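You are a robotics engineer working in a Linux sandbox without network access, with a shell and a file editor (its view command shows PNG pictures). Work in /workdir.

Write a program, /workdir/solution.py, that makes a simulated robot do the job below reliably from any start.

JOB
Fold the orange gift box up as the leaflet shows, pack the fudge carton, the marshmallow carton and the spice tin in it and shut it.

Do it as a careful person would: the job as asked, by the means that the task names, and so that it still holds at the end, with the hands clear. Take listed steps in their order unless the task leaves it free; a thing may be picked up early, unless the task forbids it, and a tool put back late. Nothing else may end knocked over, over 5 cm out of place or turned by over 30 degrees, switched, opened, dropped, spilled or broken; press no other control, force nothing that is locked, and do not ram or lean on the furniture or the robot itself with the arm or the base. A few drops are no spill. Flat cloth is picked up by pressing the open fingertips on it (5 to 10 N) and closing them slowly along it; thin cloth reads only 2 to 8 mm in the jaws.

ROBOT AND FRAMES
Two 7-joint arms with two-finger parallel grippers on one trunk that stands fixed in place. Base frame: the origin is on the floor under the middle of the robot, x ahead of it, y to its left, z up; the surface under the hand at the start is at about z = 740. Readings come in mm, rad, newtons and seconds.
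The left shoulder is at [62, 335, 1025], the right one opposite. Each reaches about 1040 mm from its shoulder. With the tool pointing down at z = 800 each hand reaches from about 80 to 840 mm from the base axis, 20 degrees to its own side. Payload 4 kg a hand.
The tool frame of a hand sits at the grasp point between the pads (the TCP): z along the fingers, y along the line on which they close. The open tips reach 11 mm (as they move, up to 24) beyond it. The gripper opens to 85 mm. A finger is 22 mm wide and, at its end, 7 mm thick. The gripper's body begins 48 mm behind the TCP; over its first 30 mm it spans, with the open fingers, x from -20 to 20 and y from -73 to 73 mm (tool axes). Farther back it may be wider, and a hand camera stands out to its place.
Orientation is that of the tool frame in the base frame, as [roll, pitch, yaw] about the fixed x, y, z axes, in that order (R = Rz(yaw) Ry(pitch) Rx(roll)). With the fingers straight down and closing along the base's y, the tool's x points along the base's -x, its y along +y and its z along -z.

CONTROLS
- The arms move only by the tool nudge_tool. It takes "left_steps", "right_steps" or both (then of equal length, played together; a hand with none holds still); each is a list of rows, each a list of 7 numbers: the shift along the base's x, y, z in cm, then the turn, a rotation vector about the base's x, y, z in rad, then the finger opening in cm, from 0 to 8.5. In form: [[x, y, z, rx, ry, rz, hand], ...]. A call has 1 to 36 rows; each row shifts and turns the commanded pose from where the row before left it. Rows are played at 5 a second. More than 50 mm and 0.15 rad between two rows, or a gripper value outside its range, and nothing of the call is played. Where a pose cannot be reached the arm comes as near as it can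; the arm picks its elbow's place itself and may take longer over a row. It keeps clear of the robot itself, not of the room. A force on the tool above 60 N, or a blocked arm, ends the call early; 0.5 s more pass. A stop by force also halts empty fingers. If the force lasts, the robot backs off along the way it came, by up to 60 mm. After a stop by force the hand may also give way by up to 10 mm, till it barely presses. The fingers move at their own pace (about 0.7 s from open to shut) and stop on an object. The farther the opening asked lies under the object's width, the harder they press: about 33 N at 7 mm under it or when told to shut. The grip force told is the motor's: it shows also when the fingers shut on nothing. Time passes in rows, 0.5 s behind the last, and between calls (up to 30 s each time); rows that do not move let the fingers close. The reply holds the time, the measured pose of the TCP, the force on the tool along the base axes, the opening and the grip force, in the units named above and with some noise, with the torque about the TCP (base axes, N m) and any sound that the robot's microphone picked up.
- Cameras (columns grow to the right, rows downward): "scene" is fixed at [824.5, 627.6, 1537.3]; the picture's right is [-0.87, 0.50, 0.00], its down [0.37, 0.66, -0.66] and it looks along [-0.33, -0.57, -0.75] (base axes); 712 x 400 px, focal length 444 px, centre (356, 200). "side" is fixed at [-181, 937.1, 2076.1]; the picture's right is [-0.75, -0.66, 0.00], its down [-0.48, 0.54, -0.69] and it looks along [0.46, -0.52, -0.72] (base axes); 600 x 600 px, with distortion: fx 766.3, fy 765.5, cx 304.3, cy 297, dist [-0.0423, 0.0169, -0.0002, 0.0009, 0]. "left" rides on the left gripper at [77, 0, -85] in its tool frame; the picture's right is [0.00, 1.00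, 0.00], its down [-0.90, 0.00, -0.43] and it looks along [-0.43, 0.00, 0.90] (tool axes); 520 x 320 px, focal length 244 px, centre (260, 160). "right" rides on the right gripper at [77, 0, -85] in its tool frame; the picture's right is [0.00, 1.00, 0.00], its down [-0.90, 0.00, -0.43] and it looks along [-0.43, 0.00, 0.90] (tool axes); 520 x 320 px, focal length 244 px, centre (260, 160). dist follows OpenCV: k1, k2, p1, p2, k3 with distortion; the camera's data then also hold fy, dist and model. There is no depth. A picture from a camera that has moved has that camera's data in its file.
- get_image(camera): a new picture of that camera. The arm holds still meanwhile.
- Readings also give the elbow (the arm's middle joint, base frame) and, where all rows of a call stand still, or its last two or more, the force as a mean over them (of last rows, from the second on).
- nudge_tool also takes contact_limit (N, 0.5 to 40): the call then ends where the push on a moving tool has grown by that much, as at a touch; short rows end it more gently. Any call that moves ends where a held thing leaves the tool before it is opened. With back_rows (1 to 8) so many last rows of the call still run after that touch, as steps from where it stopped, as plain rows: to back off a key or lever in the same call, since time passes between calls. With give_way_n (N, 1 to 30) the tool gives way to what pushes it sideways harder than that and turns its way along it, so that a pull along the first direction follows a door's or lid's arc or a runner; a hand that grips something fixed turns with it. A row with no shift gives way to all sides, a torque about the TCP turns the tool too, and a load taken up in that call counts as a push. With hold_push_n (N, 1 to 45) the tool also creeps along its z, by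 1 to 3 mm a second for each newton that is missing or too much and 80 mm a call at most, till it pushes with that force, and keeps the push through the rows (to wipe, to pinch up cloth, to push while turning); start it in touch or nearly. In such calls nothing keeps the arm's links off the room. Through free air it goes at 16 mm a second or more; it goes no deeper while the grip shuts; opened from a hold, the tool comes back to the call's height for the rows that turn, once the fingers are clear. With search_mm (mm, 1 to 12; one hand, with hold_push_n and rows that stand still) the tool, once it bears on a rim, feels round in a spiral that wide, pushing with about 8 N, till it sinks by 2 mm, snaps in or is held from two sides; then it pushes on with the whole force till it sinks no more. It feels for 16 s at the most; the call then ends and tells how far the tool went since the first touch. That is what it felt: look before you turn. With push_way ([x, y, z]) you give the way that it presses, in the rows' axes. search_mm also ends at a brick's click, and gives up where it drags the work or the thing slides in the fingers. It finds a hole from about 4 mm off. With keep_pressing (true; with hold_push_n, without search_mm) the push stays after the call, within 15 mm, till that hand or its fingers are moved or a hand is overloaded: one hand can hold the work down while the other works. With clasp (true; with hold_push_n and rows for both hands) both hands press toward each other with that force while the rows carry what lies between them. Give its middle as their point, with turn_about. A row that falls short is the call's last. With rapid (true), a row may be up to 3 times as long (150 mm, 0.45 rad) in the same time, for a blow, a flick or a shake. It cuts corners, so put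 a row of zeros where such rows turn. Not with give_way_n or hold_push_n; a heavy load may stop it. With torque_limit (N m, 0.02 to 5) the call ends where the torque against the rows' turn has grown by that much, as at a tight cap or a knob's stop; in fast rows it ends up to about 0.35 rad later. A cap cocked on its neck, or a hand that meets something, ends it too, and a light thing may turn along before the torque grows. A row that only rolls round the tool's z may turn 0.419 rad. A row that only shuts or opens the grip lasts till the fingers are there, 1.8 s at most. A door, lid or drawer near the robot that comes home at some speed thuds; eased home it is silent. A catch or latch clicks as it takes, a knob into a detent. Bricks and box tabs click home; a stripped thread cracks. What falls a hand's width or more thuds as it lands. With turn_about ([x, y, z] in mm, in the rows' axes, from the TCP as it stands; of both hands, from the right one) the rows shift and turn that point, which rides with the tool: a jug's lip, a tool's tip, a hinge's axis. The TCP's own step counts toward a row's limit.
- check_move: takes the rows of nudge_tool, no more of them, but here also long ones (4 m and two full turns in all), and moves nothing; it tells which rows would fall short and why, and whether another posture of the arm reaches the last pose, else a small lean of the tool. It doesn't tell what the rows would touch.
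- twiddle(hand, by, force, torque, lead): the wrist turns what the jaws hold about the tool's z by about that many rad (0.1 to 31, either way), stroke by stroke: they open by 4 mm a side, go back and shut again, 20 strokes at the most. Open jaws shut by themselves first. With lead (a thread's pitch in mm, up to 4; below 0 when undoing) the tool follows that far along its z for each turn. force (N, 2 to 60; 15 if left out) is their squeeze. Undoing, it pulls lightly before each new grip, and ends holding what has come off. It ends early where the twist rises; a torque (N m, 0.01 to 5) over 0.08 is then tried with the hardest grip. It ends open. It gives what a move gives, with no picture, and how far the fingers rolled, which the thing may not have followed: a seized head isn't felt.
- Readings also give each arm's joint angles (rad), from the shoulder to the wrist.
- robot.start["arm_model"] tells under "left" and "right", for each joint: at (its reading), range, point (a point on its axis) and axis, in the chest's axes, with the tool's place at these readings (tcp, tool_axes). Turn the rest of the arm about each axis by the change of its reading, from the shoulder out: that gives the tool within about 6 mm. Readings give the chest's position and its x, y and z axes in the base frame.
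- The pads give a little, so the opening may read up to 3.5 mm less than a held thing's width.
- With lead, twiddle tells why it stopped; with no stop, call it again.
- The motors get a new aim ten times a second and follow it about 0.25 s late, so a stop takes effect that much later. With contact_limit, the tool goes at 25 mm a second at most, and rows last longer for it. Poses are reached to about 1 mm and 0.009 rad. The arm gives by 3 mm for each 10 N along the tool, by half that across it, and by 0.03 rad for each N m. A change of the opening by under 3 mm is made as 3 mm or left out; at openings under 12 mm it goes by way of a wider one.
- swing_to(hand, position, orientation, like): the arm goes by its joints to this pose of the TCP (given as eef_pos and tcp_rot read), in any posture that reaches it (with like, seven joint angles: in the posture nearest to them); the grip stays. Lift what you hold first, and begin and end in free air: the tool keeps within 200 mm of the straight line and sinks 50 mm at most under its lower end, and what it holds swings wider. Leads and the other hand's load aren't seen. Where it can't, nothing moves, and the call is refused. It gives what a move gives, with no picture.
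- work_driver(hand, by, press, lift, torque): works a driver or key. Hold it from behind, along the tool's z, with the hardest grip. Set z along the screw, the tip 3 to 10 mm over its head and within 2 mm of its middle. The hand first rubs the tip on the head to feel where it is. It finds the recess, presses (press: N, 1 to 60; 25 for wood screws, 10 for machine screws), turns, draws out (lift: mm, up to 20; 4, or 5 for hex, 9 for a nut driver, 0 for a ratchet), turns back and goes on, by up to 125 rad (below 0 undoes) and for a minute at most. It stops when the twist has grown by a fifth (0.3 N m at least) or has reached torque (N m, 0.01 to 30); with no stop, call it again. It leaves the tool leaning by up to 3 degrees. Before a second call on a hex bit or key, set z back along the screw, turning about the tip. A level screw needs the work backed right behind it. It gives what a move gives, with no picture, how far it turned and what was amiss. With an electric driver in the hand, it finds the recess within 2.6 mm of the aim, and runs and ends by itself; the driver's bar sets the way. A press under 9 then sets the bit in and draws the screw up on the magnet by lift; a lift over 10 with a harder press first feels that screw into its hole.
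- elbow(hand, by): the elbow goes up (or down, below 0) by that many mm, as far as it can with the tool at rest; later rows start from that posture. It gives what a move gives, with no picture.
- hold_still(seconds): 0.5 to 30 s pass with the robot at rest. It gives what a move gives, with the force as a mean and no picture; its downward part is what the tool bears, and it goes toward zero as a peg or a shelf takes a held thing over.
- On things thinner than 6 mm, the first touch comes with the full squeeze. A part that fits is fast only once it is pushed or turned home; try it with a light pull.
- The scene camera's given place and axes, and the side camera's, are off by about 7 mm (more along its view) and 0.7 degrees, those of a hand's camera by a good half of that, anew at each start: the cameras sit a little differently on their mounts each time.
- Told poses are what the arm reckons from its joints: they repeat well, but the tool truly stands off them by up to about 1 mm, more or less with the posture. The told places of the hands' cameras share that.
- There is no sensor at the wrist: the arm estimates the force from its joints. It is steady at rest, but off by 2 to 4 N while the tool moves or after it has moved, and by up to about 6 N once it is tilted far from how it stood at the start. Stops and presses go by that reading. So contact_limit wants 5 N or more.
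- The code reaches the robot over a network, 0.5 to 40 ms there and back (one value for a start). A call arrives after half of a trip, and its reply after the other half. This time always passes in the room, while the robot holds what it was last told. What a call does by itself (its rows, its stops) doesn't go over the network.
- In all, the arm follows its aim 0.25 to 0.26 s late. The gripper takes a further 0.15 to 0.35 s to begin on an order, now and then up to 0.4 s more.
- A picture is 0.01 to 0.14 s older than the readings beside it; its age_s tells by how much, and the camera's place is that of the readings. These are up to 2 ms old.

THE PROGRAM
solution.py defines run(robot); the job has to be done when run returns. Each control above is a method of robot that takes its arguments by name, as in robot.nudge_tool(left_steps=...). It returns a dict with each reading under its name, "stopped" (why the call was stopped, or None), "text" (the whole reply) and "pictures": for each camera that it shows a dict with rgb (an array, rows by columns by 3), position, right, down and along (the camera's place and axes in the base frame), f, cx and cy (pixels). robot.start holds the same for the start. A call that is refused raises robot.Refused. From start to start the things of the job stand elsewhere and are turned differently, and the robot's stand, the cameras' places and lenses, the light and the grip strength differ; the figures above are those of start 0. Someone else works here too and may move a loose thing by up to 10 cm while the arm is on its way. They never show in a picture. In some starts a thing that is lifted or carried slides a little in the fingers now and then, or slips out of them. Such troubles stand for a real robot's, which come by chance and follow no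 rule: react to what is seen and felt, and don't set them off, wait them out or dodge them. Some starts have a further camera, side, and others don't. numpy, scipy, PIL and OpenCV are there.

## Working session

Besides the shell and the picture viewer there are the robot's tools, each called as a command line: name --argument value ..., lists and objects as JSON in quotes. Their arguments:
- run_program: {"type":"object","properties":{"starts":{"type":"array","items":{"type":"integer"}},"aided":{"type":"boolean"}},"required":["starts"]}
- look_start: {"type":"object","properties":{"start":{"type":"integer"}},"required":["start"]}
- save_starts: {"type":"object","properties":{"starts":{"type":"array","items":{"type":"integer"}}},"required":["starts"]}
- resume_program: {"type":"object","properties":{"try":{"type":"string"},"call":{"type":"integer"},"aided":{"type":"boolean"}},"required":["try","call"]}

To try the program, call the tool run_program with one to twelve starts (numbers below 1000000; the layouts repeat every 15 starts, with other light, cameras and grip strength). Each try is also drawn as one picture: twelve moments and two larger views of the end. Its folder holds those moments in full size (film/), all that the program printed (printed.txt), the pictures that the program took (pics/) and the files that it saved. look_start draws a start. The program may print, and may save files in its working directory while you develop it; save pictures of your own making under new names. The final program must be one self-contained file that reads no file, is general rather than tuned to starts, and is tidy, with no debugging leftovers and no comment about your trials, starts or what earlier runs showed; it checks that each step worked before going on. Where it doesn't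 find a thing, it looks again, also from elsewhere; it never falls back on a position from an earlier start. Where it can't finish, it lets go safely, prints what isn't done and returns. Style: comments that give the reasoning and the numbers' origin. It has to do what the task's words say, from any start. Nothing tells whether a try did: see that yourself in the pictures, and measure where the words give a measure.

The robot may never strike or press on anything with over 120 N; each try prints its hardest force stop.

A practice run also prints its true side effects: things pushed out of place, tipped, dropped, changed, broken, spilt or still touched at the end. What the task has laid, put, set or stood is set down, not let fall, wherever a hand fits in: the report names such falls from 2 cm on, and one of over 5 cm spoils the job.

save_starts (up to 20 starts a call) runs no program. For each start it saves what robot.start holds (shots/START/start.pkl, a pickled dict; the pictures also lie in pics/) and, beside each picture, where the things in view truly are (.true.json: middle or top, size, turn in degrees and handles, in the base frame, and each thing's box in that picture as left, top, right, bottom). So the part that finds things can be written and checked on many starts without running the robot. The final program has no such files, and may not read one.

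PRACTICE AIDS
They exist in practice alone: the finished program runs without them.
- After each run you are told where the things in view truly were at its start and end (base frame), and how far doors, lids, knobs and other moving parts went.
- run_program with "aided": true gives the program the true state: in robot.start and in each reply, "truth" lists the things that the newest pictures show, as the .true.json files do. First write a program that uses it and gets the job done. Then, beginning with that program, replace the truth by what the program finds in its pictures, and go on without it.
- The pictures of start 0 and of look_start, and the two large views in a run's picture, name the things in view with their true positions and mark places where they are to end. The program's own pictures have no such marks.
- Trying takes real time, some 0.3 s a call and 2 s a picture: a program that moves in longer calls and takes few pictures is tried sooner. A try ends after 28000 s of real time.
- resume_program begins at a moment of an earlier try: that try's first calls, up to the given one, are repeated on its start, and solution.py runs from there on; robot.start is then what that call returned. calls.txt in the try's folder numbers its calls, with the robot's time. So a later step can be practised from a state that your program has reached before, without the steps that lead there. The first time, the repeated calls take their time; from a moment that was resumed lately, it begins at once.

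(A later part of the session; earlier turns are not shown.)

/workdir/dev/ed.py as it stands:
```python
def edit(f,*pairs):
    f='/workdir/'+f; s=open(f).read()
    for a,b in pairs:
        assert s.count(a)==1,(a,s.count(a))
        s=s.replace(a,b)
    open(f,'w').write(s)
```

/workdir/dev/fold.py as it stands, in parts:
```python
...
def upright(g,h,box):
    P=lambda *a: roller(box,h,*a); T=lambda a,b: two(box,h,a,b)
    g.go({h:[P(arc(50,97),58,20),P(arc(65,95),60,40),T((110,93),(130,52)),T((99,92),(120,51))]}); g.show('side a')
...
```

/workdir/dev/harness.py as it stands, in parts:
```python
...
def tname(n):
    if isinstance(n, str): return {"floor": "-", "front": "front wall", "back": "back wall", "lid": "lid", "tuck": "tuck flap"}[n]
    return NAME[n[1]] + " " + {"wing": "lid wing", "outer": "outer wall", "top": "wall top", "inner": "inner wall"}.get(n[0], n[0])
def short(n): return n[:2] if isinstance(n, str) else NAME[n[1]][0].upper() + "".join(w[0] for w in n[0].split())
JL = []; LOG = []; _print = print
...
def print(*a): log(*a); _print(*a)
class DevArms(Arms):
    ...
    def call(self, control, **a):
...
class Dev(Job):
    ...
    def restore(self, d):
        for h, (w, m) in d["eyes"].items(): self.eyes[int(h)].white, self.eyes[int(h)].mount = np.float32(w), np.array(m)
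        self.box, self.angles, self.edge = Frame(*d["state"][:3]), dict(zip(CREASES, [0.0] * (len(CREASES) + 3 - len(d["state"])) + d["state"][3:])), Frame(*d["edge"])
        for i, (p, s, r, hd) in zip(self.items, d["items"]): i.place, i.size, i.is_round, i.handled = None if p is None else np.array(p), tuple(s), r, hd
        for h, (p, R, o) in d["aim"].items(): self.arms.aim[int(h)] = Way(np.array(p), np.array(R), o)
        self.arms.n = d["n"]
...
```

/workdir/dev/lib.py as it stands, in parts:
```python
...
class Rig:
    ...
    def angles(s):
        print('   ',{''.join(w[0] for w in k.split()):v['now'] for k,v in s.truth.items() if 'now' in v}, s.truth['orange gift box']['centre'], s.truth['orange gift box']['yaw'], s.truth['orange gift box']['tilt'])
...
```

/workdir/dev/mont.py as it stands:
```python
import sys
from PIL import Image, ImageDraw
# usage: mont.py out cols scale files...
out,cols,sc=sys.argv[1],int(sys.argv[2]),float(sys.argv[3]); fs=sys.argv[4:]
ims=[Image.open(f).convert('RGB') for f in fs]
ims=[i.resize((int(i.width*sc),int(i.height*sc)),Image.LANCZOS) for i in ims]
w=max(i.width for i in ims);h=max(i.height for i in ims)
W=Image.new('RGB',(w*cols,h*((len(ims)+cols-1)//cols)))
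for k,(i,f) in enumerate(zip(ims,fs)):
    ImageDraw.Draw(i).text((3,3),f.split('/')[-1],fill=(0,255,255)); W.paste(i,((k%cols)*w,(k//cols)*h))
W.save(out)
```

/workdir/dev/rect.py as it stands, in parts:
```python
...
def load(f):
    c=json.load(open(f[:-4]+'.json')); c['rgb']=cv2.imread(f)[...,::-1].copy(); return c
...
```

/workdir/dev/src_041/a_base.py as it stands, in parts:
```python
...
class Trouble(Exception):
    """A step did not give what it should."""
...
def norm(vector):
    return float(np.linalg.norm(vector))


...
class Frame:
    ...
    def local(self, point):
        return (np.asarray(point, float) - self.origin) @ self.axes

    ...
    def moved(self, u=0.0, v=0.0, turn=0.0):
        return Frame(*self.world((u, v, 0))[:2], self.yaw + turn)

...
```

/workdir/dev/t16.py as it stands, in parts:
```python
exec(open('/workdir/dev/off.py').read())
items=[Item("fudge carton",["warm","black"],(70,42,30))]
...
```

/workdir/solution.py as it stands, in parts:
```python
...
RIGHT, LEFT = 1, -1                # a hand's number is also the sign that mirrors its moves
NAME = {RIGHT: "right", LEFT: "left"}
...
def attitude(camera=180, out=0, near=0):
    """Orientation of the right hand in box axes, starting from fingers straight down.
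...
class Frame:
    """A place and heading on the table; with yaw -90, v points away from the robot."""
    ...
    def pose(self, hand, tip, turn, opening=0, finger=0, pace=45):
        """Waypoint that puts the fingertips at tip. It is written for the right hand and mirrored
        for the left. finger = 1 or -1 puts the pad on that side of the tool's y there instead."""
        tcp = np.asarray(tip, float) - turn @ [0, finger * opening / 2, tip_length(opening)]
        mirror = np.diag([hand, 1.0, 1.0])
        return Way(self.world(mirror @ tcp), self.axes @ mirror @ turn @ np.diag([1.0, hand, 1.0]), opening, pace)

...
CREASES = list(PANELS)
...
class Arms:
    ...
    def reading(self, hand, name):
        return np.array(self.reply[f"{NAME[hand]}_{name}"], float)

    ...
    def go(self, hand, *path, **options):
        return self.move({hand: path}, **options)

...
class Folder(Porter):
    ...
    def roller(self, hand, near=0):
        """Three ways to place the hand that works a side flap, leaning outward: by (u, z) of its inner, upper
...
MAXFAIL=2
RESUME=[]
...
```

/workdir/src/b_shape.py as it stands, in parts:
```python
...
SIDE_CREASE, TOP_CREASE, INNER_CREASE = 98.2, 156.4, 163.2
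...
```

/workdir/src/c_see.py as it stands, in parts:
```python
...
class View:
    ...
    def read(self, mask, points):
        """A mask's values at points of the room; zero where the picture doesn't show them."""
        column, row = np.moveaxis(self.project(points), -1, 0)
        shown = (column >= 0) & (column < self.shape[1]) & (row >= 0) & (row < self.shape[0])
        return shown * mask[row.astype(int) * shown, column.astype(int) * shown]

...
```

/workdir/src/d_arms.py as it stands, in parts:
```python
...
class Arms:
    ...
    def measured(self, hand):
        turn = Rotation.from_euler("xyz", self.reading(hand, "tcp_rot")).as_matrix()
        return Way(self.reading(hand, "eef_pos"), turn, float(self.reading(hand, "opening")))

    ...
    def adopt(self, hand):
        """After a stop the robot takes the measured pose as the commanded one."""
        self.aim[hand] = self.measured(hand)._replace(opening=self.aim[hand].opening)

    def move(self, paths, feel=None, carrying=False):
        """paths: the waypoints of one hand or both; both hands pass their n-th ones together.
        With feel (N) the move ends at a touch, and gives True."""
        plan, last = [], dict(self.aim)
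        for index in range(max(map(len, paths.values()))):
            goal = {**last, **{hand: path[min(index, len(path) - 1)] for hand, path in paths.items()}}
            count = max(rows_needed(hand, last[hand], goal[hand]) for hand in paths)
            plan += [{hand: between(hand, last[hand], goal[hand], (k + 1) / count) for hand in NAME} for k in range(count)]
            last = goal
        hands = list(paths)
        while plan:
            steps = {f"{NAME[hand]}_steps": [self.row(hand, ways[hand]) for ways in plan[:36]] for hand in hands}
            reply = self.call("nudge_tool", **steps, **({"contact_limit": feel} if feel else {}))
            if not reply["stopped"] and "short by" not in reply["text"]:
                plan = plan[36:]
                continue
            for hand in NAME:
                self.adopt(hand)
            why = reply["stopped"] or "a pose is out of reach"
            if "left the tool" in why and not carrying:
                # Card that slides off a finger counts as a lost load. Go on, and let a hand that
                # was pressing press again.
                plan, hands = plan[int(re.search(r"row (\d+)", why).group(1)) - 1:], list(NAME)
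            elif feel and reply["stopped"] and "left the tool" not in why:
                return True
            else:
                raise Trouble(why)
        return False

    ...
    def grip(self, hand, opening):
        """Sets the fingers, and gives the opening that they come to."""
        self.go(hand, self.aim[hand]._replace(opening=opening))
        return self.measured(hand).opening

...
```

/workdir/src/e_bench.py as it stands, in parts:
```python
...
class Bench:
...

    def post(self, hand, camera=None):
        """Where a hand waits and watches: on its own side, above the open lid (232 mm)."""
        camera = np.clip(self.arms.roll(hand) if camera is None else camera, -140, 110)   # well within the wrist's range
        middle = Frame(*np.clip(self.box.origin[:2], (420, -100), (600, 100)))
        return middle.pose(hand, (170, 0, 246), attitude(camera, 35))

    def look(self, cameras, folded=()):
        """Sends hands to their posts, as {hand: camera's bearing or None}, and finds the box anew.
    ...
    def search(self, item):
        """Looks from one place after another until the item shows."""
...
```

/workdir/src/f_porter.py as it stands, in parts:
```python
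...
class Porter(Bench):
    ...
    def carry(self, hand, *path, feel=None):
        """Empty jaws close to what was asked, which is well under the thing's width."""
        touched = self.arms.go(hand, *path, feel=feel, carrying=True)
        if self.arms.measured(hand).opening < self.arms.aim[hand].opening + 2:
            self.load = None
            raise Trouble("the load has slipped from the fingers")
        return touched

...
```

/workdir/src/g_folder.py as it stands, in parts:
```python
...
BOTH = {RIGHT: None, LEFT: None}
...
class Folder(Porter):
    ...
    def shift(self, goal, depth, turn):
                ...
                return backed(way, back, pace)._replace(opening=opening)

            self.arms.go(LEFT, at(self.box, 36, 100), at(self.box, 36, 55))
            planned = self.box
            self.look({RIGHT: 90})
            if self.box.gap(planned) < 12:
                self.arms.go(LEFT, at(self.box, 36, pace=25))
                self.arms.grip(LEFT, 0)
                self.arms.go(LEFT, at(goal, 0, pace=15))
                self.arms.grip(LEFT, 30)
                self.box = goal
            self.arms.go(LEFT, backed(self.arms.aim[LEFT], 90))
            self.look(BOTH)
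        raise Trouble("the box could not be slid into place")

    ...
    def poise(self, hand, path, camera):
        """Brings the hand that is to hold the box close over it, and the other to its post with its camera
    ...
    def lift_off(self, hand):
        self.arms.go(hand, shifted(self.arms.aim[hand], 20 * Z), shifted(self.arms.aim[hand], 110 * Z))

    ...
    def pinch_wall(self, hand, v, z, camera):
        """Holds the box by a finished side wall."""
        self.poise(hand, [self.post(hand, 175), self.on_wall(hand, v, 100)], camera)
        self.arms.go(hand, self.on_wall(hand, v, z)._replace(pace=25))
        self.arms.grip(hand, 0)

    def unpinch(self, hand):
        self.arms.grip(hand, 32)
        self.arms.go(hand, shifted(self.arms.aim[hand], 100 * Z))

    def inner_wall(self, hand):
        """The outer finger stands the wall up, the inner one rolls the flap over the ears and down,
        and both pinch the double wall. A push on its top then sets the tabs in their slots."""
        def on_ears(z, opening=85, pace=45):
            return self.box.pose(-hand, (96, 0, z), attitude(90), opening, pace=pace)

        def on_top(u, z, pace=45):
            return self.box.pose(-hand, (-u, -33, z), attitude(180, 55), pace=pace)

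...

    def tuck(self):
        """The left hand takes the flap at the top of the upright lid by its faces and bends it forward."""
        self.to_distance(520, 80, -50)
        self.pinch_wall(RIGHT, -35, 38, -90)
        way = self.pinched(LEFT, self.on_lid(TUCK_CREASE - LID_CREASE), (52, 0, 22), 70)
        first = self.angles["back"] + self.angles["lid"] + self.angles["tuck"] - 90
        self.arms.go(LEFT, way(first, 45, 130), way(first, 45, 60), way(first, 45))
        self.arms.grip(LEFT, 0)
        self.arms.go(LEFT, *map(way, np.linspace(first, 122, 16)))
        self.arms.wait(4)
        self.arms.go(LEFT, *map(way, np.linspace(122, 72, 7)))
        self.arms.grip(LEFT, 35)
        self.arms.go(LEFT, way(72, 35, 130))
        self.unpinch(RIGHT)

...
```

```bash
cd /workdir; ls runs/042_start38/film; ls runs/042_start38/pics | grep png | tail -22 | tr '\n' ' '; cat > dev/jf.py <<'E'
import json,sys,numpy as np
np.set_printoptions(precision=1,suppress=True,linewidth=200)
J=json.load(open(f'/workdir/runs/{sys.argv[1]}/joints.json')); a,b=int(sys.argv[2]),int(sys.argv[3])
for j in J:
    if a<=j['n']<=b:
        print(j['n'],j['fn'],j['line'],j['control'][:5],{k[0]:len(v) for k,v in j['args'].items() if k.endswith('steps')},*[f"{'R' if h=='1' else 'L'} p{np.array(j['p'][h])} f{np.round(j['f'][h]).astype(int)} o{j['o'][h]:.0f}" for h in ('1','-1')])
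E
python dev/jf.py 042_start38 225 243; echo; python dev/jf.py 041_start12 189 204;  echo; python dev/jf.py 041_start7 212 226
```

```text
00_0s.png
01_47s.png
02_76s.png
03_95s.png
04_128s.png
05_161s.png
06_213s.png
07_281s.png
08_347s.png
09_407s.png
10_507s.png
11_623s.png
236_left.png 239_right.png 247_right.png 248_left.png 252_right.png 259_right.png 260_left.png 263_left.png 275_right.png 284_right.png 285_left.png 289_right.png 296_right.png 297_left.png 300_left.png 311_right.png 321_right.png 322_left.png 324_right.png 325_left.png 328_right.png 329_left.png 225 poise 1073 nudge {'r': 8, 'l': 8} R p[ 567.7 -305.2  843.9] f[-2 -1 -1] o85 L p[ 568.7   82.3 1003.7] f[1 1 0] o0
226 settle 585 nudge {'l': 1} R p[ 567.7 -305.2  844.4] f[-1  0 -1] o85 L p[ 568.7   82.3 1003.6] f[1 1 0] o0
228 inner_wall 1238 nudge {'r': 6} R p[ 568.5 -305.   808.1] f[ 0 -1  7] o88 L p[ 568.6   82.3 1003.7] f[ 2  1 -1] o0
229 inner_wall 1239 elbow {} R p[ 568.  -305.   806.3] f[ 0 -1  5] o88 L p[ 568.3   82.4 1003.6] f[ 0  0 -1] o0
230 inner_wall 1240 nudge {'l': 17} R p[ 567.9 -305.   806.1] f[0 0 6] o88 L p[566.4 -83.5 819.1] f[0 1 0] o46
231 inner_wall 1245 nudge {'r': 6} R p[ 568.2 -305.6  810.6] f[ 1 -1  3] o28 L p[566.2 -83.4 819.4] f[1 1 0] o46
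232 inner_wall 1245 nudge {'r': 1, 'l': 1} R p[ 567.5 -305.6  802.1] f[0 2 8] o30 L p[567.4 -80.4 821.6] f[ 0  2 -1] o46
233 inner_wall 1246 nudge {'l': 14} R p[ 567.2 -305.7  798.9] f[1 1 3] o29 L p[ 574.8 -132.9  807. ] f[-12   3  37] o39
234 inner_wall 1253 nudge {'r': 3} R p[ 566.8 -304.5  882.3] f[-1 -1 -1] o26 L p[ 577.  -132.1  804.6] f[-8  2 34] o39
235 inner_wall 1256 nudge {'l': 1} R p[ 566.9 -304.6  882.4] f[-1 -1 -1] o26 L p[ 577.1 -131.8  804.1] f[-7  1 32] o39
236 settle 585 nudge {'r': 32} R p[ 567.  -282.5 1003.5] f[-1  1  0] o0 L p[ 579.5 -129.3  802.5] f[-8  9 32] o28
238 inner_wall 1260 nudge {'r': 20} R p[ 548.9 -141.3  819.1] f[-2  3 19] o0 L p[ 582.  -124.9  794.8] f[ 0  5 20] o9
239 inner_wall 1261 nudge {'l': 1} R p[ 549.  -141.4  818.7] f[-3  3 20] o0 L p[ 581.6 -125.3  795. ] f[ 2 -1  0] o16
240 inner_wall 1262 nudge {'r': 7} R p[ 549.  -141.8  816.7] f[-8  0 40] o0 L p[ 581.6 -125.1  794.9] f[ 2 -1 -1] o16
241 inner_wall 1263 nudge {'r': 8} R p[ 546.8 -237.3  871.9] f[-1  1  0] o0 L p[ 582.2 -125.   795. ] f[1 2 1] o16
242 unpinch 1219 nudge {'l': 1} R p[ 545.7 -237.3  873. ] f[-1  2  0] o0 L p[ 581.9 -125.2  794.1] f[1 0 1] o32
243 unpinch 1220 nudge {'l': 3} R p[ 545.8 -237.2  872.9] f[-1  1  0] o0 L p[ 579.6 -124.7  877.6] f[ 2  1 -1] o33

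189 poise 1030 nudge {'l': 13, 'r': 13} R p[ 519.7 -184.4 1005.2] f[-1  0  0] o0 L p[521.1  95.1 846. ] f[ 0  0 -1] o85
190 settle 561 nudge {'r': 1} R p[ 519.7 -184.5 1005.2] f[-1  0  0] o0 L p[521.  95. 846.] f[ 0  0 -1] o85
192 inner_wall 1194 nudge {'l': 6} R p[ 519.5 -183.3 1005.4] f[-1  0  0] o0 L p[520.9  95.7 809.4] f[-1  0  7] o88
193 inner_wall 1195 nudge {'r': 13} R p[ 518.3 -127.3  821.6] f[ 0 -2 -2] o46 L p[520.9  96.1 807.8] f[-1  0  6] o88
194 inner_wall 1200 nudge {'l': 6} R p[ 517.9 -127.9  821.9] f[ 0 -2 -1] o46 L p[521.6  94.7 805.4] f[-1  1 10] o32
195 inner_wall 1201 nudge {'r': 14} R p[529.6 -82.  789.9] f[-1  1  0] o33 L p[521.3  95.3 806.4] f[0 1 2] o30
196 inner_wall 1201 nudge {'r': 2, 'l': 2} R p[530.4 -83.5 777.3] f[-1  3  3] o31 L p[520.8  94.9 804.2] f[-1  2 13] o31
197 inner_wall 1208 nudge {'l': 3} R p[530.6 -84.2 776.8] f[-1  1  2] o31 L p[519.5  95.8 881.6] f[ 0  1 -1] o27
198 inner_wall 1211 nudge {'r': 1} R p[530.3 -84.  776.4] f[0 2 1] o9 L p[519.5  95.9 881.5] f[ 0  1 -1] o27
199 settle 561 nudge {'l': 12} R p[530.3 -84.  776.4] f[-1  2  1] o9 L p[ 519.2  183.4 1003.9] f[0 0 0] o0
201 inner_wall 1215 nudge {'l': 19} R p[530.2 -84.  776.3] f[-1  0 -1] o9 L p[492.6 -67.4 818.6] f[-2  3 19] o0
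202 inner_wall 1216 nudge {'r': 1} R p[529.9 -83.9 776.8] f[-1  0 -1] o16 L p[492.6 -67.6 818.3] f[-2  3 19] o0
203 inner_wall 1217 nudge {'l': 7} R p[529.7 -83.9 777. ] f[-1 -1 -1] o16 L p[492.5 -68.  815.8] f[-5  4 40] o0
204 inner_wall 1218 nudge {'l': 8} R p[530.2 -84.  776.6] f[0 1 0] o16 L p[492.2  27.6 873. ] f[1 1 1] o0

212 poise 1030 nudge {'l': 13, 'r': 13} R p[ 518.5 -181.6 1004.7] f[0 2 0] o0 L p[519.1  96.  845.9] f[-1 -2  1] o85
213 settle 561 nudge {'r': 1} R p[ 518.8 -181.7 1004.6] f[0 2 0] o0 L p[519.3  96.8 846.2] f[-1 -2  2] o85
215 inner_wall 1194 nudge {'l': 6} R p[ 518.6 -181.8 1004.7] f[0 2 0] o0 L p[521.5  95.9 809.6] f[-1 -2  7] o87
216 inner_wall 1195 nudge {'r': 13} R p[ 519.1 -126.6  820.4] f[ 1  2 -2] o46 L p[521.1  96.8 807.7] f[-1 -1  6] o87
217 inner_wall 1200 nudge {'l': 6} R p[ 518.9 -126.9  820.6] f[ 0  2 -1] o46 L p[521.7  95.3 803.9] f[-2 -1 10] o29
218 inner_wall 1201 nudge {'r': 14} R p[531.2 -81.3 776. ] f[2 2 1] o32 L p[521.6  95.6 804. ] f[-3 -1 10] o29
219 inner_wall 1208 nudge {'l': 3} R p[531.1 -82.  775.5] f[1 0 0] o31 L p[520.4  96.4 884. ] f[-1  0 -1] o27
220 inner_wall 1211 nudge {'r': 1} R p[531.2 -82.7 775.4] f[2 0 0] o9 L p[520.4  96.4 883.8] f[-1  0 -1] o27
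221 settle 561 nudge {'l': 12} R p[531.2 -82.8 775.5] f[1 0 0] o9 L p[ 520.4  184.5 1006.3] f[-1  1  0] o0
223 inner_wall 1215 nudge {'l': 18} R p[531.1 -82.3 775.4] f[1 0 1] o9 L p[490.7 -61.9 817.2] f[-2  2 14] o0
224 inner_wall 1216 nudge {'r': 1} R p[531.  -82.3 775.5] f[1 0 0] o16 L p[490.7 -61.9 817. ] f[-2  2 14] o0
225 inner_wall 1217 nudge {'l': 7} R p[530.7 -82.2 775.7] f[1 0 0] o16 L p[490.8 -62.7 813.8] f[-6  2 32] o0
226 inner_wall 1218 nudge {'l': 8} R p[531.2 -82.3 775.4] f[0 1 1] o16 L p[490.4  32.1 875. ] f[1 1 1] o0
```

```bash
cd /workdir; head -8 runs/042_start38/calls.txt | cut -c1-200; sed -n '208,236p' runs/042_start38/calls.txt | cut -c1-160; python dev/mont.py tmp_a.png 2 1.6 runs/042_start38/pics/{263_left,275_right,284_right,285_left}.png
```

```text
1 1.9 s swing_to
2 3.8 s swing_to
3 5.5 s nudge_tool
4 5.5 s get_image
5 5.8 s get_image
6 10.9 s nudge_tool
7 10.9 s get_image
8 11.1 s get_image
208 435.4 s hold_still
209 437.7 s nudge_tool
210 439.0 s nudge_tool
211 441.7 s nudge_tool
212 441.7 s get_image
213 441.8 s get_image
214 449.3 s nudge_tool
215 455.5 s nudge_tool
216 455.5 s get_image
217 457.0 s nudge_tool
218 458.3 s nudge_tool
219 462.4 s nudge_tool
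220 463.8 s nudge_tool
221 464.7 s nudge_tool
222 467.6 s nudge_tool
223 467.6 s get_image
224 467.7 s get_image
225 471.1 s nudge_tool
226 471.8 s nudge_tool
227 471.9 s get_image
228 474.1 s nudge_tool
229 476.2 s elbow
230 480.2 s nudge_tool
231 493.2 s nudge_tool
232 493.9 s nudge_tool
233 497.3 s nudge_tool
234 499.1 s nudge_tool
235 499.9 s nudge_tool
236 506.8 s nudge_tool
```

View /workdir/tmp_a.png

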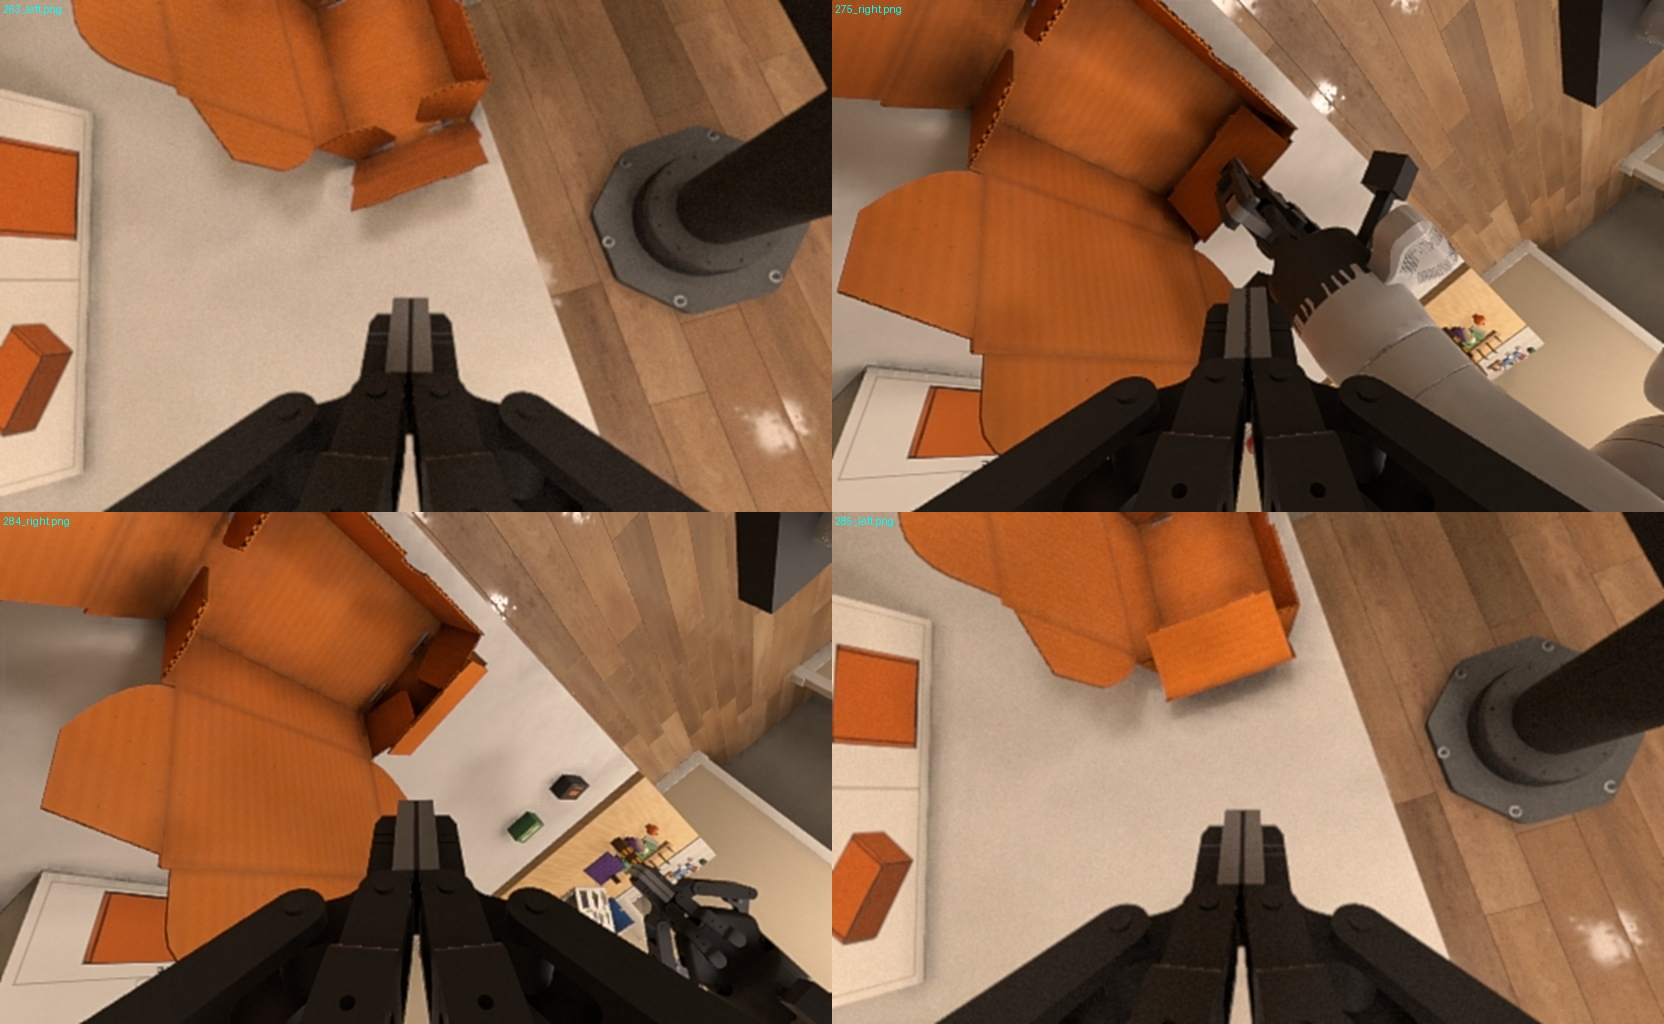

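```bash
cd /workdir; sed -n '191,197p' runs/041_start12/calls.txt; sed -n '214,219p' runs/041_start7/calls.txt;  sed -n '262,268p' runs/042_start38/calls.txt; python - <<'E'
import json
J=json.load(open('/workdir/runs/042_start38/joints.json'))
for j in J:
    if j['n'] in (230,231,232): print(j['n'],j['t'],{k:[[round(x,2) for x in r] for r in v] for k,v in j['args'].items()} if j['n']>230 else '')
E
python dev/jf.py 042_start38 262 281
```

```text
191 358.5 s get_image
192 360.6 s nudge_tool
193 363.8 s nudge_tool
194 380.0 s nudge_tool
195 383.5 s nudge_tool
196 384.9 s nudge_tool
197 386.8 s nudge_tool
214 426.7 s get_image
215 428.9 s nudge_tool
216 432.0 s nudge_tool
217 449.1 s nudge_tool
218 452.4 s nudge_tool
219 454.1 s nudge_tool
262 554.6 s nudge_tool
263 557.3 s elbow
264 561.2 s nudge_tool
265 573.2 s nudge_tool
266 576.6 s nudge_tool
267 577.7 s nudge_tool
268 578.4 s nudge_tool
230 480.2 
231 493.2 {'right_steps': [[0.0, 0.0, 0.04, -0.0, 0.0, 0.0, 7.53], [0.0, 0.0, -0.03, -0.0, 0.0, 0.0, 6.57], [0.0, 0.0, -0.09, -0.0, 0.0, 0.0, 5.6], [0.0, 0.0, -0.14, -0.0, 0.0, 0.0, 4.63], [0.0, 0.0, -0.19, -0.0, 0.0, 0.0, 3.67], [0.0, 0.0, -0.23, -0.0, 0.0, 0.0, 2.7]]}
232 493.9 {'right_steps': [[-0.07, -0.05, -1.28, 0.0, -0.01, -0.0, 2.7]], 'left_steps': [[0.05, 0.21, 0.2, -0.0, 0.0, 0.0, 4.61]]}
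262 inner_wall 1238 nudge {'r': 6} R p[ 570.3 -306.6  807.5] f[0 0 7] o88 L p[ 568.2   83.1 1005.1] f[ 2  1 -1] o0
263 inner_wall 1239 elbow {} R p[ 569.6 -306.6  806.5] f[0 0 7] o88 L p[ 568.2   83.2 1005. ] f[-1  0  1] o0
264 inner_wall 1240 nudge {'l': 17} R p[ 569.6 -306.6  806.5] f[0 0 6] o88 L p[567.5 -83.4 820.2] f[0 1 0] o46
265 inner_wall 1245 nudge {'r': 6} R p[ 570.9 -306.5  805.5] f[-1  0 13] o30 L p[567.2 -83.1 820.6] f[0 1 0] o46
266 inner_wall 1246 nudge {'l': 14} R p[ 570.9 -306.6  804.7] f[-1 -1 13] o30 L p[ 578.1 -127.9  774.6] f[ 0 -1  0] o31
267 inner_wall 1253 nudge {'r': 3} R p[ 567.6 -306.7  867.1] f[-1  0 -2] o27 L p[ 579.2 -127.7  775.6] f[2 0 0] o32
268 inner_wall 1253 nudge {'r': 1, 'l': 1} R p[ 567.2 -306.7  883.7] f[ 0  1 -1] o27 L p[ 579.2 -126.5  777. ] f[2 0 0] o32
269 inner_wall 1256 nudge {'l': 1} R p[ 567.4 -306.7  883.5] f[ 0  1 -1] o27 L p[ 579.2 -126.3  776.1] f[2 1 0] o9
270 settle 585 nudge {'r': 32} R p[ 567.4 -284.7 1005.4] f[-1  0 -2] o0 L p[ 579.3 -126.3  776.2] f[2 2 0] o9
272 inner_wall 1260 nudge {'r': 20} R p[ 547.1 -146.2  816.4] f[-3 -1 11] o0 L p[ 580.  -123.6  769.9] f[ 5  4 -4] o9
273 inner_wall 1261 nudge {'l': 1} R p[ 547.7 -146.6  814. ] f[-1 -1  8] o0 L p[ 578.9 -127.   777.8] f[2 1 1] o16
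274 inner_wall 1262 nudge {'r': 7} R p[ 546.9 -149.3  796.3] f[-1 -3  3] o0 L p[ 579.2 -125.2  776.9] f[2 4 1] o16
275 inner_wall 1263 nudge {'r': 8} R p[ 545.5 -239.4  873.6] f[0 0 0] o0 L p[ 579.  -126.6  776.5] f[2 1 0] o16
276 unpinch 1219 nudge {'l': 1} R p[ 545.6 -239.6  873.9] f[0 0 0] o0 L p[ 579.  -126.8  777. ] f[3 1 1] o32
277 unpinch 1220 nudge {'l': 3} R p[ 545.6 -239.6  873.7] f[0 0 0] o0 L p[ 578.7 -126.4  876.2] f[2 0 0] o33
278 settle 585 nudge {'r': 13, 'l': 13} R p[ 580.2 -283.2 1005.5] f[-2  0  0] o0 L p[ 577.6   83.8 1005.6] f[ 0  0 -1] o9
279 settle 593 swing {} R p[ 580.1 -283.  1005.4] f[-3 -1  0] o0 L p[ 578.1   83.7 1005.1] f[1 0 0] o9
```

```bash
cd /workdir
cat > dev/exp.sh <<'E'
#!/bin/bash
cd /workdir; (cat src/*.py; echo "LAST=0;MAXFAIL=2;RESUME=[]"; cat dev/harness.py; cat dev/expbase.py; cat $1) > solution.py; python -m py_compile solution.py
E
chmod +x dev/exp.sh
cat > dev/expbase.py <<'E'

def angles_now(j, cams=("scene",), tag=""):
    for c in cams: j.arms.call("get_image", camera=c)
    T = j.arms.truth; b = T.get("orange gift box")
    o = " ".join(f"{short(n)}{T[tname(n)]['now']:.0f}" for n in CREASES if tname(n) in T and T[tname(n)]["n"] > j.arms.n - len(cams) and abs(T[tname(n)].get("now", 0)) > 5)
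    print(tag, b and (b["centre"], b["yaw"]), o, *[f"{NAME[h][0]} z{j.arms.reading(h, 'eef_pos')[2]:.1f} f{j.arms.reading(h, 'force').round()} o{j.arms.reading(h, 'opening'):.0f}" for h in NAME], "clicks", j.arms.clicks)
E
python - <<'E' > dev/x1.py
import json
s=json.load(open('/workdir/runs/042_start38/state_8.json'))
print('S=',s)
print('''
def run(robot):
    j=Dev(robot); j.restore(S); j.box=Frame(567.1,-210.1,-89.8); hand=LEFT; self=j
    def on_ears(z, opening=85, pace=45): return self.box.pose(-hand, (96, 0, z), attitude(90), opening, pace=pace)
    at, flap, tips = self.roller(hand)
    j.arms.aim={RIGHT:on_ears(53),LEFT:tips((99, 92), (120, 51))}
    angles_now(j,("scene","left"),"start")
    for k in range(1,7):
        j.arms.go(-hand,on_ears(53 - 19 * k / 6, 85 - 58 * k / 6)); angles_now(j,("scene","left"),k)
    print("\\\\n".join(l for l in LOG if "TEXT" in l))
''')
E
dev/exp.sh dev/x1.py
```

```text
(no output)
```

resume_program --try "042_start38" --call 230 --aided true

```text
start 38: the program ran to its end; ended at 498 s after 20 calls; force stops 0; side effects: gift box right back ear is still touched; gift box left inner is still touched; gift box right front ear is still touched; gift box lid is still touched; picture: runs/043_start38/film.png
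truly, at the start (base frame, mm): orange gift box middle [605.0, -31.0, 741.0], turned -73.0 degrees; fudge carton middle [649.0, 268.0, 755.0], turned 103.0 degrees; orange gift box inside top [609.0, -30.0, 743.0], turned -73.0 degrees; marshmallow carton middle [875.0, 201.0, 756.0], turned -179.0 degrees; spice tin middle [768.0, -248.0, 756.0], turned 25.0 degrees; orange gift box right front ear middle [555.0, -174.0, 741.0], turned to -0.0 degrees (shut 90.0, open 0.0); orange gift box front wall middle [519.0, -57.0, 741.0], turned to 0.0 degrees (shut 90.0, open 0.0); orange gift box right outer wall middle [642.0, -153.0, 741.0], turned to 0.0 degrees (shut 90.0, open 0.0); orange gift box right wall top middle [651.0, -184.0, 741.0], turned to 0.0 degrees (shut 90.0, open 0.0); orange gift box right inner wall middle [660.0, -215.0, 741.0], turned to 0.0 degrees (shut 90.0, open 0.0); orange gift box right back ear middle [726.0, -123.0, 741.0], turned to 0.0 degrees (shut 90.0, open 0.0); orange gift box left front ear middle [485.0, 61.0, 741.0], turned to -0.0 degrees (shut 90.0, open 0.0); orange gift box back wall middle [692.0, -5.0, 741.0], turned to -0.0 degrees (shut 90.0, open 0.0); orange gift box left inner wall middle [551.0, 153.0, 741.0], turned to 0.0 degrees (shut 90.0, open 0.0); orange gift box left wall top middle [560.0, 122.0, 741.0], turned to 0.0 degrees (shut 90.0, open 0.0); orange gift box left outer wall middle [569.0, 91.0, 741.0], turned to 0.0 degrees (shut 90.0, open 0.0)
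truly, at the end (base frame, mm): orange gift box middle [569.0, -210.0, 742.0], turned -90.0 degrees; fudge carton middle [608.0, 400.0, 755.0], turned 103.0 degrees; orange gift box inside top [573.0, -210.0, 743.0], turned -90.0 degrees; marshmallow carton middle [728.0, 400.0, 756.0], turned -179.0 degrees; spice tin middle [749.0, -401.0, 756.0], turned 25.0 degrees; orange gift box left wall top middle [568.0, -112.0, 804.0], turned to 4.2 degrees (shut 90.0, open 0.0); orange gift box left inner wall middle [568.0, -117.0, 835.0], turned to 3.7 degrees (shut 90.0, open 0.0); orange gift box right outer wall middle [570.0, -328.0, 763.0], turned to 47.6 degrees (shut 90.0, open 0.0); orange gift box right wall top middle [570.0, -350.0, 787.0], turned to 1.3 degrees (shut 90.0, open 0.0); orange gift box right front ear middle [536.0, -305.0, 768.0], turned to 91.8 degrees (shut 90.0, open 0.0); orange gift box right back ear middle [603.0, -305.0, 769.0], turned to 89.7 degrees (shut 90.0, open 0.0); orange gift box left outer wall middle [568.0, -112.0, 771.0], turned to 89.9 degrees (shut 90.0, open 0.0); orange gift box right inner wall middle [570.0, -371.0, 811.0], turned to 1.3 degrees (shut 90.0, open 0.0); orange gift box left front ear middle [535.0, -117.0, 769.0], turned to 93.1 degrees (shut 90.0, open 0.0); orange gift box left back ear middle [602.0, -115.0, 769.0], turned to 89.6 degrees (shut 90.0, open 0.0); orange gift box left lid wing middle [631.0, -102.0, 861.0], turned to 4.7 degrees (shut 90.0, open 0.0)
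truly, parts that move: orange gift box right front ear turns from 90 (shut) to 0 (open) degrees: -0 at the start, -0 to 160.9 on the way, 91.8 at the end; orange gift box front wall turns from 90 (shut) to 0 (open) degrees: 0 at the start, 0 to 128.4 on the way, 79.6 at the end; orange gift box right outer wall turns from 90 (shut) to 0 (open) degrees: 0 at the start, 0 to 94 on the way, 47.6 at the end; orange gift box right wall top turns from 90 (shut) to 0 (open) degrees: 0 at the start, 0 to 6.6 on the way, 1.3 at the end; orange gift box right inner wall turns from 90 (shut) to 0 (open) degrees: 0 at the start, 0 to 5.2 on the way, 1.3 at the end; orange gift box right back ear turns from 90 (shut) to 0 (open) degrees: 0 at the start, -0.1 to 155.8 on the way, 89.7 at the end; orange gift box left front ear turns from 90 (shut) to 0 (open) degrees: -0 at the start, -0 to 164.2 on the way, 93.1 at the end; orange gift box back wall turns from 90 (shut) to 0 (open) degrees: -0 at the start, -0.7 to 134.2 on the way, 78.2 at the end
start ([568.0, -209.0, 742.0], -90.0) Rfe92 Rbe89 Ro48 Lfe93 Lbe90 Lw11 Lo90 r z806.0 f[-0. -0.  6.] o88 l z819.1 f[0. 1. 0.] o46 clicks 0
1 ([568.0, -209.0, 742.0], -90.0) Rfe92 Rbe89 Ro48 Lfe93 Lbe90 Lw11 Lo90 r z807.2 f[-1. -1.  6.] o78 l z819.5 f[ 1.  1. -0.] o46 clicks 0
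2 ([568.0, -209.0, 742.0], -90.0) Rfe92 Rbe89 Ro48 Lfe93 Lbe90 Lw11 Lo90 r z807.0 f[-1. -0.  5.] o68 l z819.5 f[ 1.  0. -0.] o46 clicks 0
3 ([568.0, -210.0, 742.0], -90.0) Rfe92 Rbe89 Ro48 Lfe93 Lbe90 Lw11 Lo90 r z807.4 f[-0. -0.  8.] o58 l z819.5 f[ 1.  1. -0.] o46 clicks 0
4 ([568.0, -210.0, 742.0], -90.0) Rfe92 Rbe89 Ro48 Lfe93 Lbe90 Lw11 Lo90 r z808.5 f[-4. -1. 14.] o49 l z819.6 f[ 1.  0. -0.] o46 clicks 0
5 ([569.0, -210.0, 742.0], -90.0) Rfe92 Rbe90 Ro48 Lfe93 Lbe90 Lw10 Lo90 r z805.3 f[-2. -1. 10.] o40 l z819.6 f[1. 1. 0.] o46 clicks 0
6 ([569.0, -210.0, 742.0], -90.0) Rfe92 Rbe90 Ro48 Lfe93 Lbe90 Lo90 r z804.0 f[-1.  0. 12.] o30 l z819.6 f[1. 1. 0.] o46 clicks 0
```

```bash
cd /workdir; sed -i 's/("scene","left")/("right","left")/g' dev/x1.py; sed -i 's/print("\\\\n".join(l for l in LOG if "TEXT" in l))/print([(k,v["centre"],v.get("now"),v["n"]) for k,v in j.arms.truth.items() if "ear" in k or "front" in k or "back" in k or k=="lid"]); j.arms.call("get_image",camera="scene")/' dev/x1.py; tail -4 dev/x1.py; dev/exp.sh dev/x1.py
```

```text
    for k in range(1,7):
        j.arms.go(-hand,on_ears(53 - 19 * k / 6, 85 - 58 * k / 6)); angles_now(j,("right","left"),k)
    print([(k,v["centre"],v.get("now"),v["n"]) for k,v in j.arms.truth.items() if "ear" in k or "front" in k or "back" in k or k=="lid"]); j.arms.call("get_image",camera="scene")
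```

resume_program --try "042_start38" --call 230 --aided true

```text
start 38: the program ran to its end; ended at 497 s after 21 calls; force stops 0; side effects: gift box left inner is still touched; gift box right front ear is still touched; gift box lid is still touched; gift box right back ear is still touched; picture: runs/044_start38/film.png
truly, at the start (base frame, mm): orange gift box middle [605.0, -31.0, 741.0], turned -73.0 degrees; fudge carton middle [649.0, 268.0, 755.0], turned 103.0 degrees; orange gift box inside top [609.0, -30.0, 743.0], turned -73.0 degrees; marshmallow carton middle [875.0, 201.0, 756.0], turned -179.0 degrees; spice tin middle [768.0, -248.0, 756.0], turned 25.0 degrees; orange gift box right front ear middle [555.0, -174.0, 741.0], turned to -0.0 degrees (shut 90.0, open 0.0); orange gift box front wall middle [519.0, -57.0, 741.0], turned to 0.0 degrees (shut 90.0, open 0.0); orange gift box right outer wall middle [642.0, -153.0, 741.0], turned to 0.0 degrees (shut 90.0, open 0.0); orange gift box right wall top middle [651.0, -184.0, 741.0], turned to 0.0 degrees (shut 90.0, open 0.0); orange gift box right inner wall middle [660.0, -215.0, 741.0], turned to 0.0 degrees (shut 90.0, open 0.0); orange gift box right back ear middle [726.0, -123.0, 741.0], turned to 0.0 degrees (shut 90.0, open 0.0); orange gift box left front ear middle [485.0, 61.0, 741.0], turned to -0.0 degrees (shut 90.0, open 0.0); orange gift box back wall middle [692.0, -5.0, 741.0], turned to -0.0 degrees (shut 90.0, open 0.0); orange gift box left inner wall middle [551.0, 153.0, 741.0], turned to 0.0 degrees (shut 90.0, open 0.0); orange gift box left wall top middle [560.0, 122.0, 741.0], turned to 0.0 degrees (shut 90.0, open 0.0); orange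 gift box left outer wall middle [569.0, 91.0, 741.0], turned to 0.0 degrees (shut 90.0, open 0.0)
truly, at the end (base frame, mm): orange gift box middle [568.0, -211.0, 742.0], turned -90.0 degrees; fudge carton middle [608.0, 400.0, 755.0], turned 103.0 degrees; orange gift box inside top [572.0, -211.0, 743.0], turned -90.0 degrees; marshmallow carton middle [728.0, 400.0, 756.0], turned -179.0 degrees; spice tin middle [749.0, -401.0, 756.0], turned 25.0 degrees; orange gift box left wall top middle [568.0, -112.0, 803.0], turned to 4.0 degrees (shut 90.0, open 0.0); orange gift box left inner wall middle [568.0, -117.0, 835.0], turned to 3.9 degrees (shut 90.0, open 0.0); orange gift box right outer wall middle [569.0, -329.0, 763.0], turned to 47.4 degrees (shut 90.0, open 0.0); orange gift box right back ear middle [603.0, -306.0, 770.0], turned to 89.6 degrees (shut 90.0, open 0.0); orange gift box right wall top middle [569.0, -351.0, 787.0], turned to 1.3 degrees (shut 90.0, open 0.0); orange gift box right front ear middle [535.0, -305.0, 769.0], turned to 91.8 degrees (shut 90.0, open 0.0); orange gift box left outer wall middle [568.0, -112.0, 771.0], turned to 89.7 degrees (shut 90.0, open 0.0); orange gift box right inner wall middle [569.0, -371.0, 811.0], turned to 1.3 degrees (shut 90.0, open 0.0); orange gift box left front ear middle [534.0, -117.0, 769.0], turned to 93.1 degrees (shut 90.0, open 0.0); orange gift box left lid wing middle [631.0, -102.0, 861.0], turned to 8.4 degrees (shut 90.0, open 0.0); orange gift box right lid wing middle [635.0, -319.0, 861.0], turned to -0.5 degrees (shut 90.0, open 0.0)
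truly, parts that move: orange gift box right front ear turns from 90 (shut) to 0 (open) degrees: -0 at the start, -0 to 91.9 on the way, 91.8 at the end; orange gift box front wall turns from 90 (shut) to 0 (open) degrees: 0 at the start, 0 to 0 on the way, 0 at the end; orange gift box right outer wall turns from 90 (shut) to 0 (open) degrees: 0 at the start, 0 to 47.7 on the way, 47.4 at the end; orange gift box right wall top turns from 90 (shut) to 0 (open) degrees: 0 at the start, 0 to 1.3 on the way, 1.3 at the end; orange gift box right inner wall turns from 90 (shut) to 0 (open) degrees: 0 at the start, 0 to 1.4 on the way, 1.3 at the end; orange gift box right back ear turns from 90 (shut) to 0 (open) degrees: 0 at the start, 0 to 89.6 on the way, 89.6 at the end; orange gift box left front ear turns from 90 (shut) to 0 (open) degrees: -0 at the start, -0 to 93.2 on the way, 93.1 at the end; orange gift box back wall turns from 90 (shut) to 0 (open) degrees: -0 at the start, -0 to -0 on the way, -0 at the end
start ([568.0, -209.0, 742.0], -90.0) Rfe92 Rbe89 Ro48 Lfe93 Lbe90 Lw11 Lo90 r z806.0 f[-0. -0.  6.] o88 l z819.1 f[0. 1. 0.] o46 clicks 0
1 ([568.0, -209.0, 742.0], -90.0) Rfe92 Rbe89 Ro48 Lfe93 Lbe90 Lw11 Lo90 r z807.2 f[-1. -1.  6.] o78 l z819.5 f[ 1.  1. -0.] o46 clicks 0
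2 ([568.0, -209.0, 742.0], -90.0) Rfe92 Rbe89 Ro48 Lfe93 Lbe90 Lw11 Lo90 r z807.2 f[-1. -0.  5.] o68 l z819.5 f[1. 1. 0.] o46 clicks 0
3 ([568.0, -210.0, 742.0], -90.0) Rfe92 Rbe89 Ro48 Lfe93 Lbe90 Lw11 Lo90 r z807.5 f[-0. -0.  8.] o58 l z819.5 f[1. 1. 0.] o46 clicks 0
4 ([568.0, -210.0, 742.0], -90.0) Rfe92 Rbe89 Ro48 Lfe93 Lbe90 Lw11 Lo90 r z808.6 f[-6.  0. 16.] o49 l z819.6 f[ 1.  1. -0.] o46 clicks 0
5 ([568.0, -210.0, 742.0], -90.0) Rfe92 Rbe90 Ro48 Lfe93 Lbe90 Lw11 Lo90 r z805.6 f[-2. -0. 12.] o40 l z819.6 f[1. 1. 0.] o46 clicks 0
6 ([568.0, -211.0, 742.0], -90.0) Rfe92 Rbe90 Ro47 Lfe93 Lbe90 Lw7 Lo90 r z803.6 f[-0. -0. 11.] o27 l z819.6 f[1. 1. 0.] o46 clicks 0
[('right front ear', [535.0, -305.0, 768.0], 91.8, 233), ('right back ear', [603.0, -306.0, 769.0], 89.6, 233), ('left front ear', [535.0, -117.0, 769.0], 93.1, 233), ('left back ear', [602.0, -115.0, 769.0], 89.6, 233)]
```

```bash
cd /workdir; cat > /tmp/e.py <<'E'
import sys; sys.path.insert(0,'/workdir/dev'); from ed import edit
s=open('/workdir/src/g_folder.py').read(); i=s.index('    def inner_wall(self'); k=s.index('    def tuck(self')
s=s[:i]+'''    def draw_upright(self, hand, camera):
        """Holds the box by the ears on this side. Front and back wall still lean out, and the fold would jam
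        on their other ears; fingers that close as they press these ears down draw both walls upright."""
        def on_ears(z, opening=85, pace=45):
            return self.box.pose(hand, (96, 0, z), attitude(90), opening, pace=pace)

        self.poise(hand, [self.post(hand, 90), on_ears(95)], camera)
        for _ in range(3):
            self.arms.go(hand, on_ears(70), on_ears(53, pace=4))
            if not self.arms.go(hand, *(on_ears(53 - 19 * k / 6, 85 - 58 * k / 6) for k in range(1, 7)), unbroken=True):
                return
            self.arms.go(hand, on_ears(70, 27, 10))
        raise Trouble("the ears keep slipping from under the fingers")

    def inner_wall(self, hand):
        """The outer finger stands the wall up, the inner one rolls the flap over the ears and down,
        and both pinch the double wall. A push on its top then sets the tabs in their slots."""
        self.to_distance(550, 80, -210 if hand == RIGHT else 80)
        second = self.angles["inner", -hand] > 80
        if second:
            self.pinch_wall(-hand, 12, 18, 175)
        else:
            self.draw_upright(-hand, 175)
        at, flap, tips = self.roller(hand)
        roll = [at((230, 150), 35), flap(36, 140, 55), flap(36, 100, 57), flap(50, 97, 58, 20), flap(65, 95, 60, 40),
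                tips((110, 93), (130, 52)), tips((99, 92), (120, 51)), tips((90, 91), (112, 51)), tips((78, 87), (102, 50)),
                tips((68, 78), (100, 50)), tips((64, 68), (100, 50)), tips((62, 60), (100, 50)), tips((62, 52), (100, 48), 3),
                tips((63, 43), (100, 43), 6), tips((66, 32), (100, 32), 10), tips((68, 22), (100, 22), 12), tips((69, 13), (100, 13), 12)]
        self.arms.call("elbow", hand=NAME[hand], by=-100)             # it has to be out for the wrist to roll this far
        self.arms.go(hand, *roll)
        rolled = norm(self.arms.measured(hand).position - roll[-1].position) < 8
        if not rolled:
            self.arms.go(hand, *reversed(roll))
        if second:
            self.unpinch(-hand)
        else:
            self.lift_off(-hand)
        if not rolled:
            raise Trouble("the fold has jammed")
        self.set_tabs(hand)

    def set_tabs(self, hand):
        """While this hand pinches the double wall, the other one leans in from the inside and presses its top."""
        def on_top(u, z, pace=45):
            return self.box.pose(-hand, (-u, -33, z), attitude(180, 55), pace=pace)

        self.arms.adopt(hand)
        self.arms.grip(hand, 0)
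        folded = {("outer", hand): 90, ("top", hand): 80, ("inner", hand): 98, "front": 86, "back": 86}
        self.angles.update(folded)
        self.look({-hand: -180}, folded)
        # The top is only 10 mm wide, and the fingers that pinch it tell its place better than a picture.
        self.box = self.box.moved(self.box.local(self.arms.measured(hand).position)[0] - hand * (SIDE_CREASE - 3.4))
        self.arms.go(-hand, on_top(-60, 120), on_top(50, 95))
        clicks = self.arms.clicks
        for u in PRESS:
            self.arms.go(-hand, on_top(u + 0.7, 80), on_top(u - 0.8, 56, 4))
            self.arms.grip(hand, 16)                                  # the inner wall must be free to slide down
            self.arms.go(-hand, on_top(u - 2.5, 41, 2.5), on_top(u, 68, 8), on_top(u, 80))
            self.probe(u)
            if self.arms.clicks > clicks:
                break
            self.arms.grip(hand, 0)
        self.arms.go(-hand, on_top(0, 120))
        self.unpinch(hand)

'''+s[k:]
open('/workdir/src/g_folder.py','w').write(s)
edit('src/d_arms.py',
('''    def move(self, paths, feel=None, carrying=False):
        """paths: the waypoints of one hand or both; both hands pass their n-th ones together.
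        With feel (N) the move ends at a touch, and gives True."""''',
'''    def move(self, paths, feel=None, unbroken=False):
        """paths: the waypoints of one hand or both; both hands pass their n-th ones together. Gives True where
        the move has ended early: with feel (N) at a touch, with unbroken where something has left the fingers."""'''),
('''            if "left the tool" in why and not carrying:
                # Card that slides off a finger counts as a lost load. Go on, and let a hand that
                # was pressing press again.
                plan, hands = plan[int(re.search(r"row (\\d+)", why).group(1)) - 1:], list(NAME)
            elif feel and reply["stopped"] and "left the tool" not in why:
                return True
''','''            if "left the tool" in why and not unbroken:
                # Card that slides off a finger counts as a lost load. Go on, and let a hand that
                # was pressing press again.
                plan, hands = plan[int(re.search(r"row (\\d+)", why).group(1)) - 1:], list(NAME)
            elif "left the tool" in why or feel and reply["stopped"]:
                return True
'''))
edit('src/f_porter.py',
('''        touched = self.arms.go(hand, *path, feel=feel, carrying=True)
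        if self.arms.measured(hand).opening < self.arms.aim[hand].opening + 2:''',
'''        touched = self.arms.go(hand, *path, feel=feel, unbroken=True)
        if "left the tool" in str(self.arms.reply["stopped"]) or self.arms.measured(hand).opening < self.arms.aim[hand].opening + 2:'''))
edit('src/e_bench.py',
('''    def post(self, hand, camera=None):''','''    def post(self, hand, camera=None, box=None):'''),
('np.clip(self.box.origin[:2], (420','np.clip((box or self.box).origin[:2], (420'))
edit('src/g_folder.py',
('''                self.arms.go(LEFT, at(goal, 0, pace=15))''','''                self.arms.move({LEFT: [at(goal, 0, pace=15)], RIGHT: [self.post(RIGHT, 90, goal)]})'''))
E
python /tmp/e.py
python - <<'E' > dev/x2.py
import json
s=json.load(open('/workdir/runs/042_start38/state_8.json'))
print('S=',s)
print('''
PRESS=(101,99,97,95)
class X(Dev):
    def to_distance(self,*a): pass
    def probe(self,u): angles_now(self,("right",),u)
def run(robot):
    j=X(robot); j.restore(S); j.box=Frame(568.,-209.9,-89.7); hand=LEFT; self=j
    j.arms.aim={h:j.arms.measured(h)._replace(opening=0) for h in NAME}
    try: j.inner_wall(LEFT); j.look(BOTH)
    except Trouble as t: print(t)
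    _print("\\n".join(l for l in LOG if "#" in l)); json.dump(JL, open("joints.json", "w"))
''')
E
dev/exp.sh dev/x2.py
```

```text
(no output)
```

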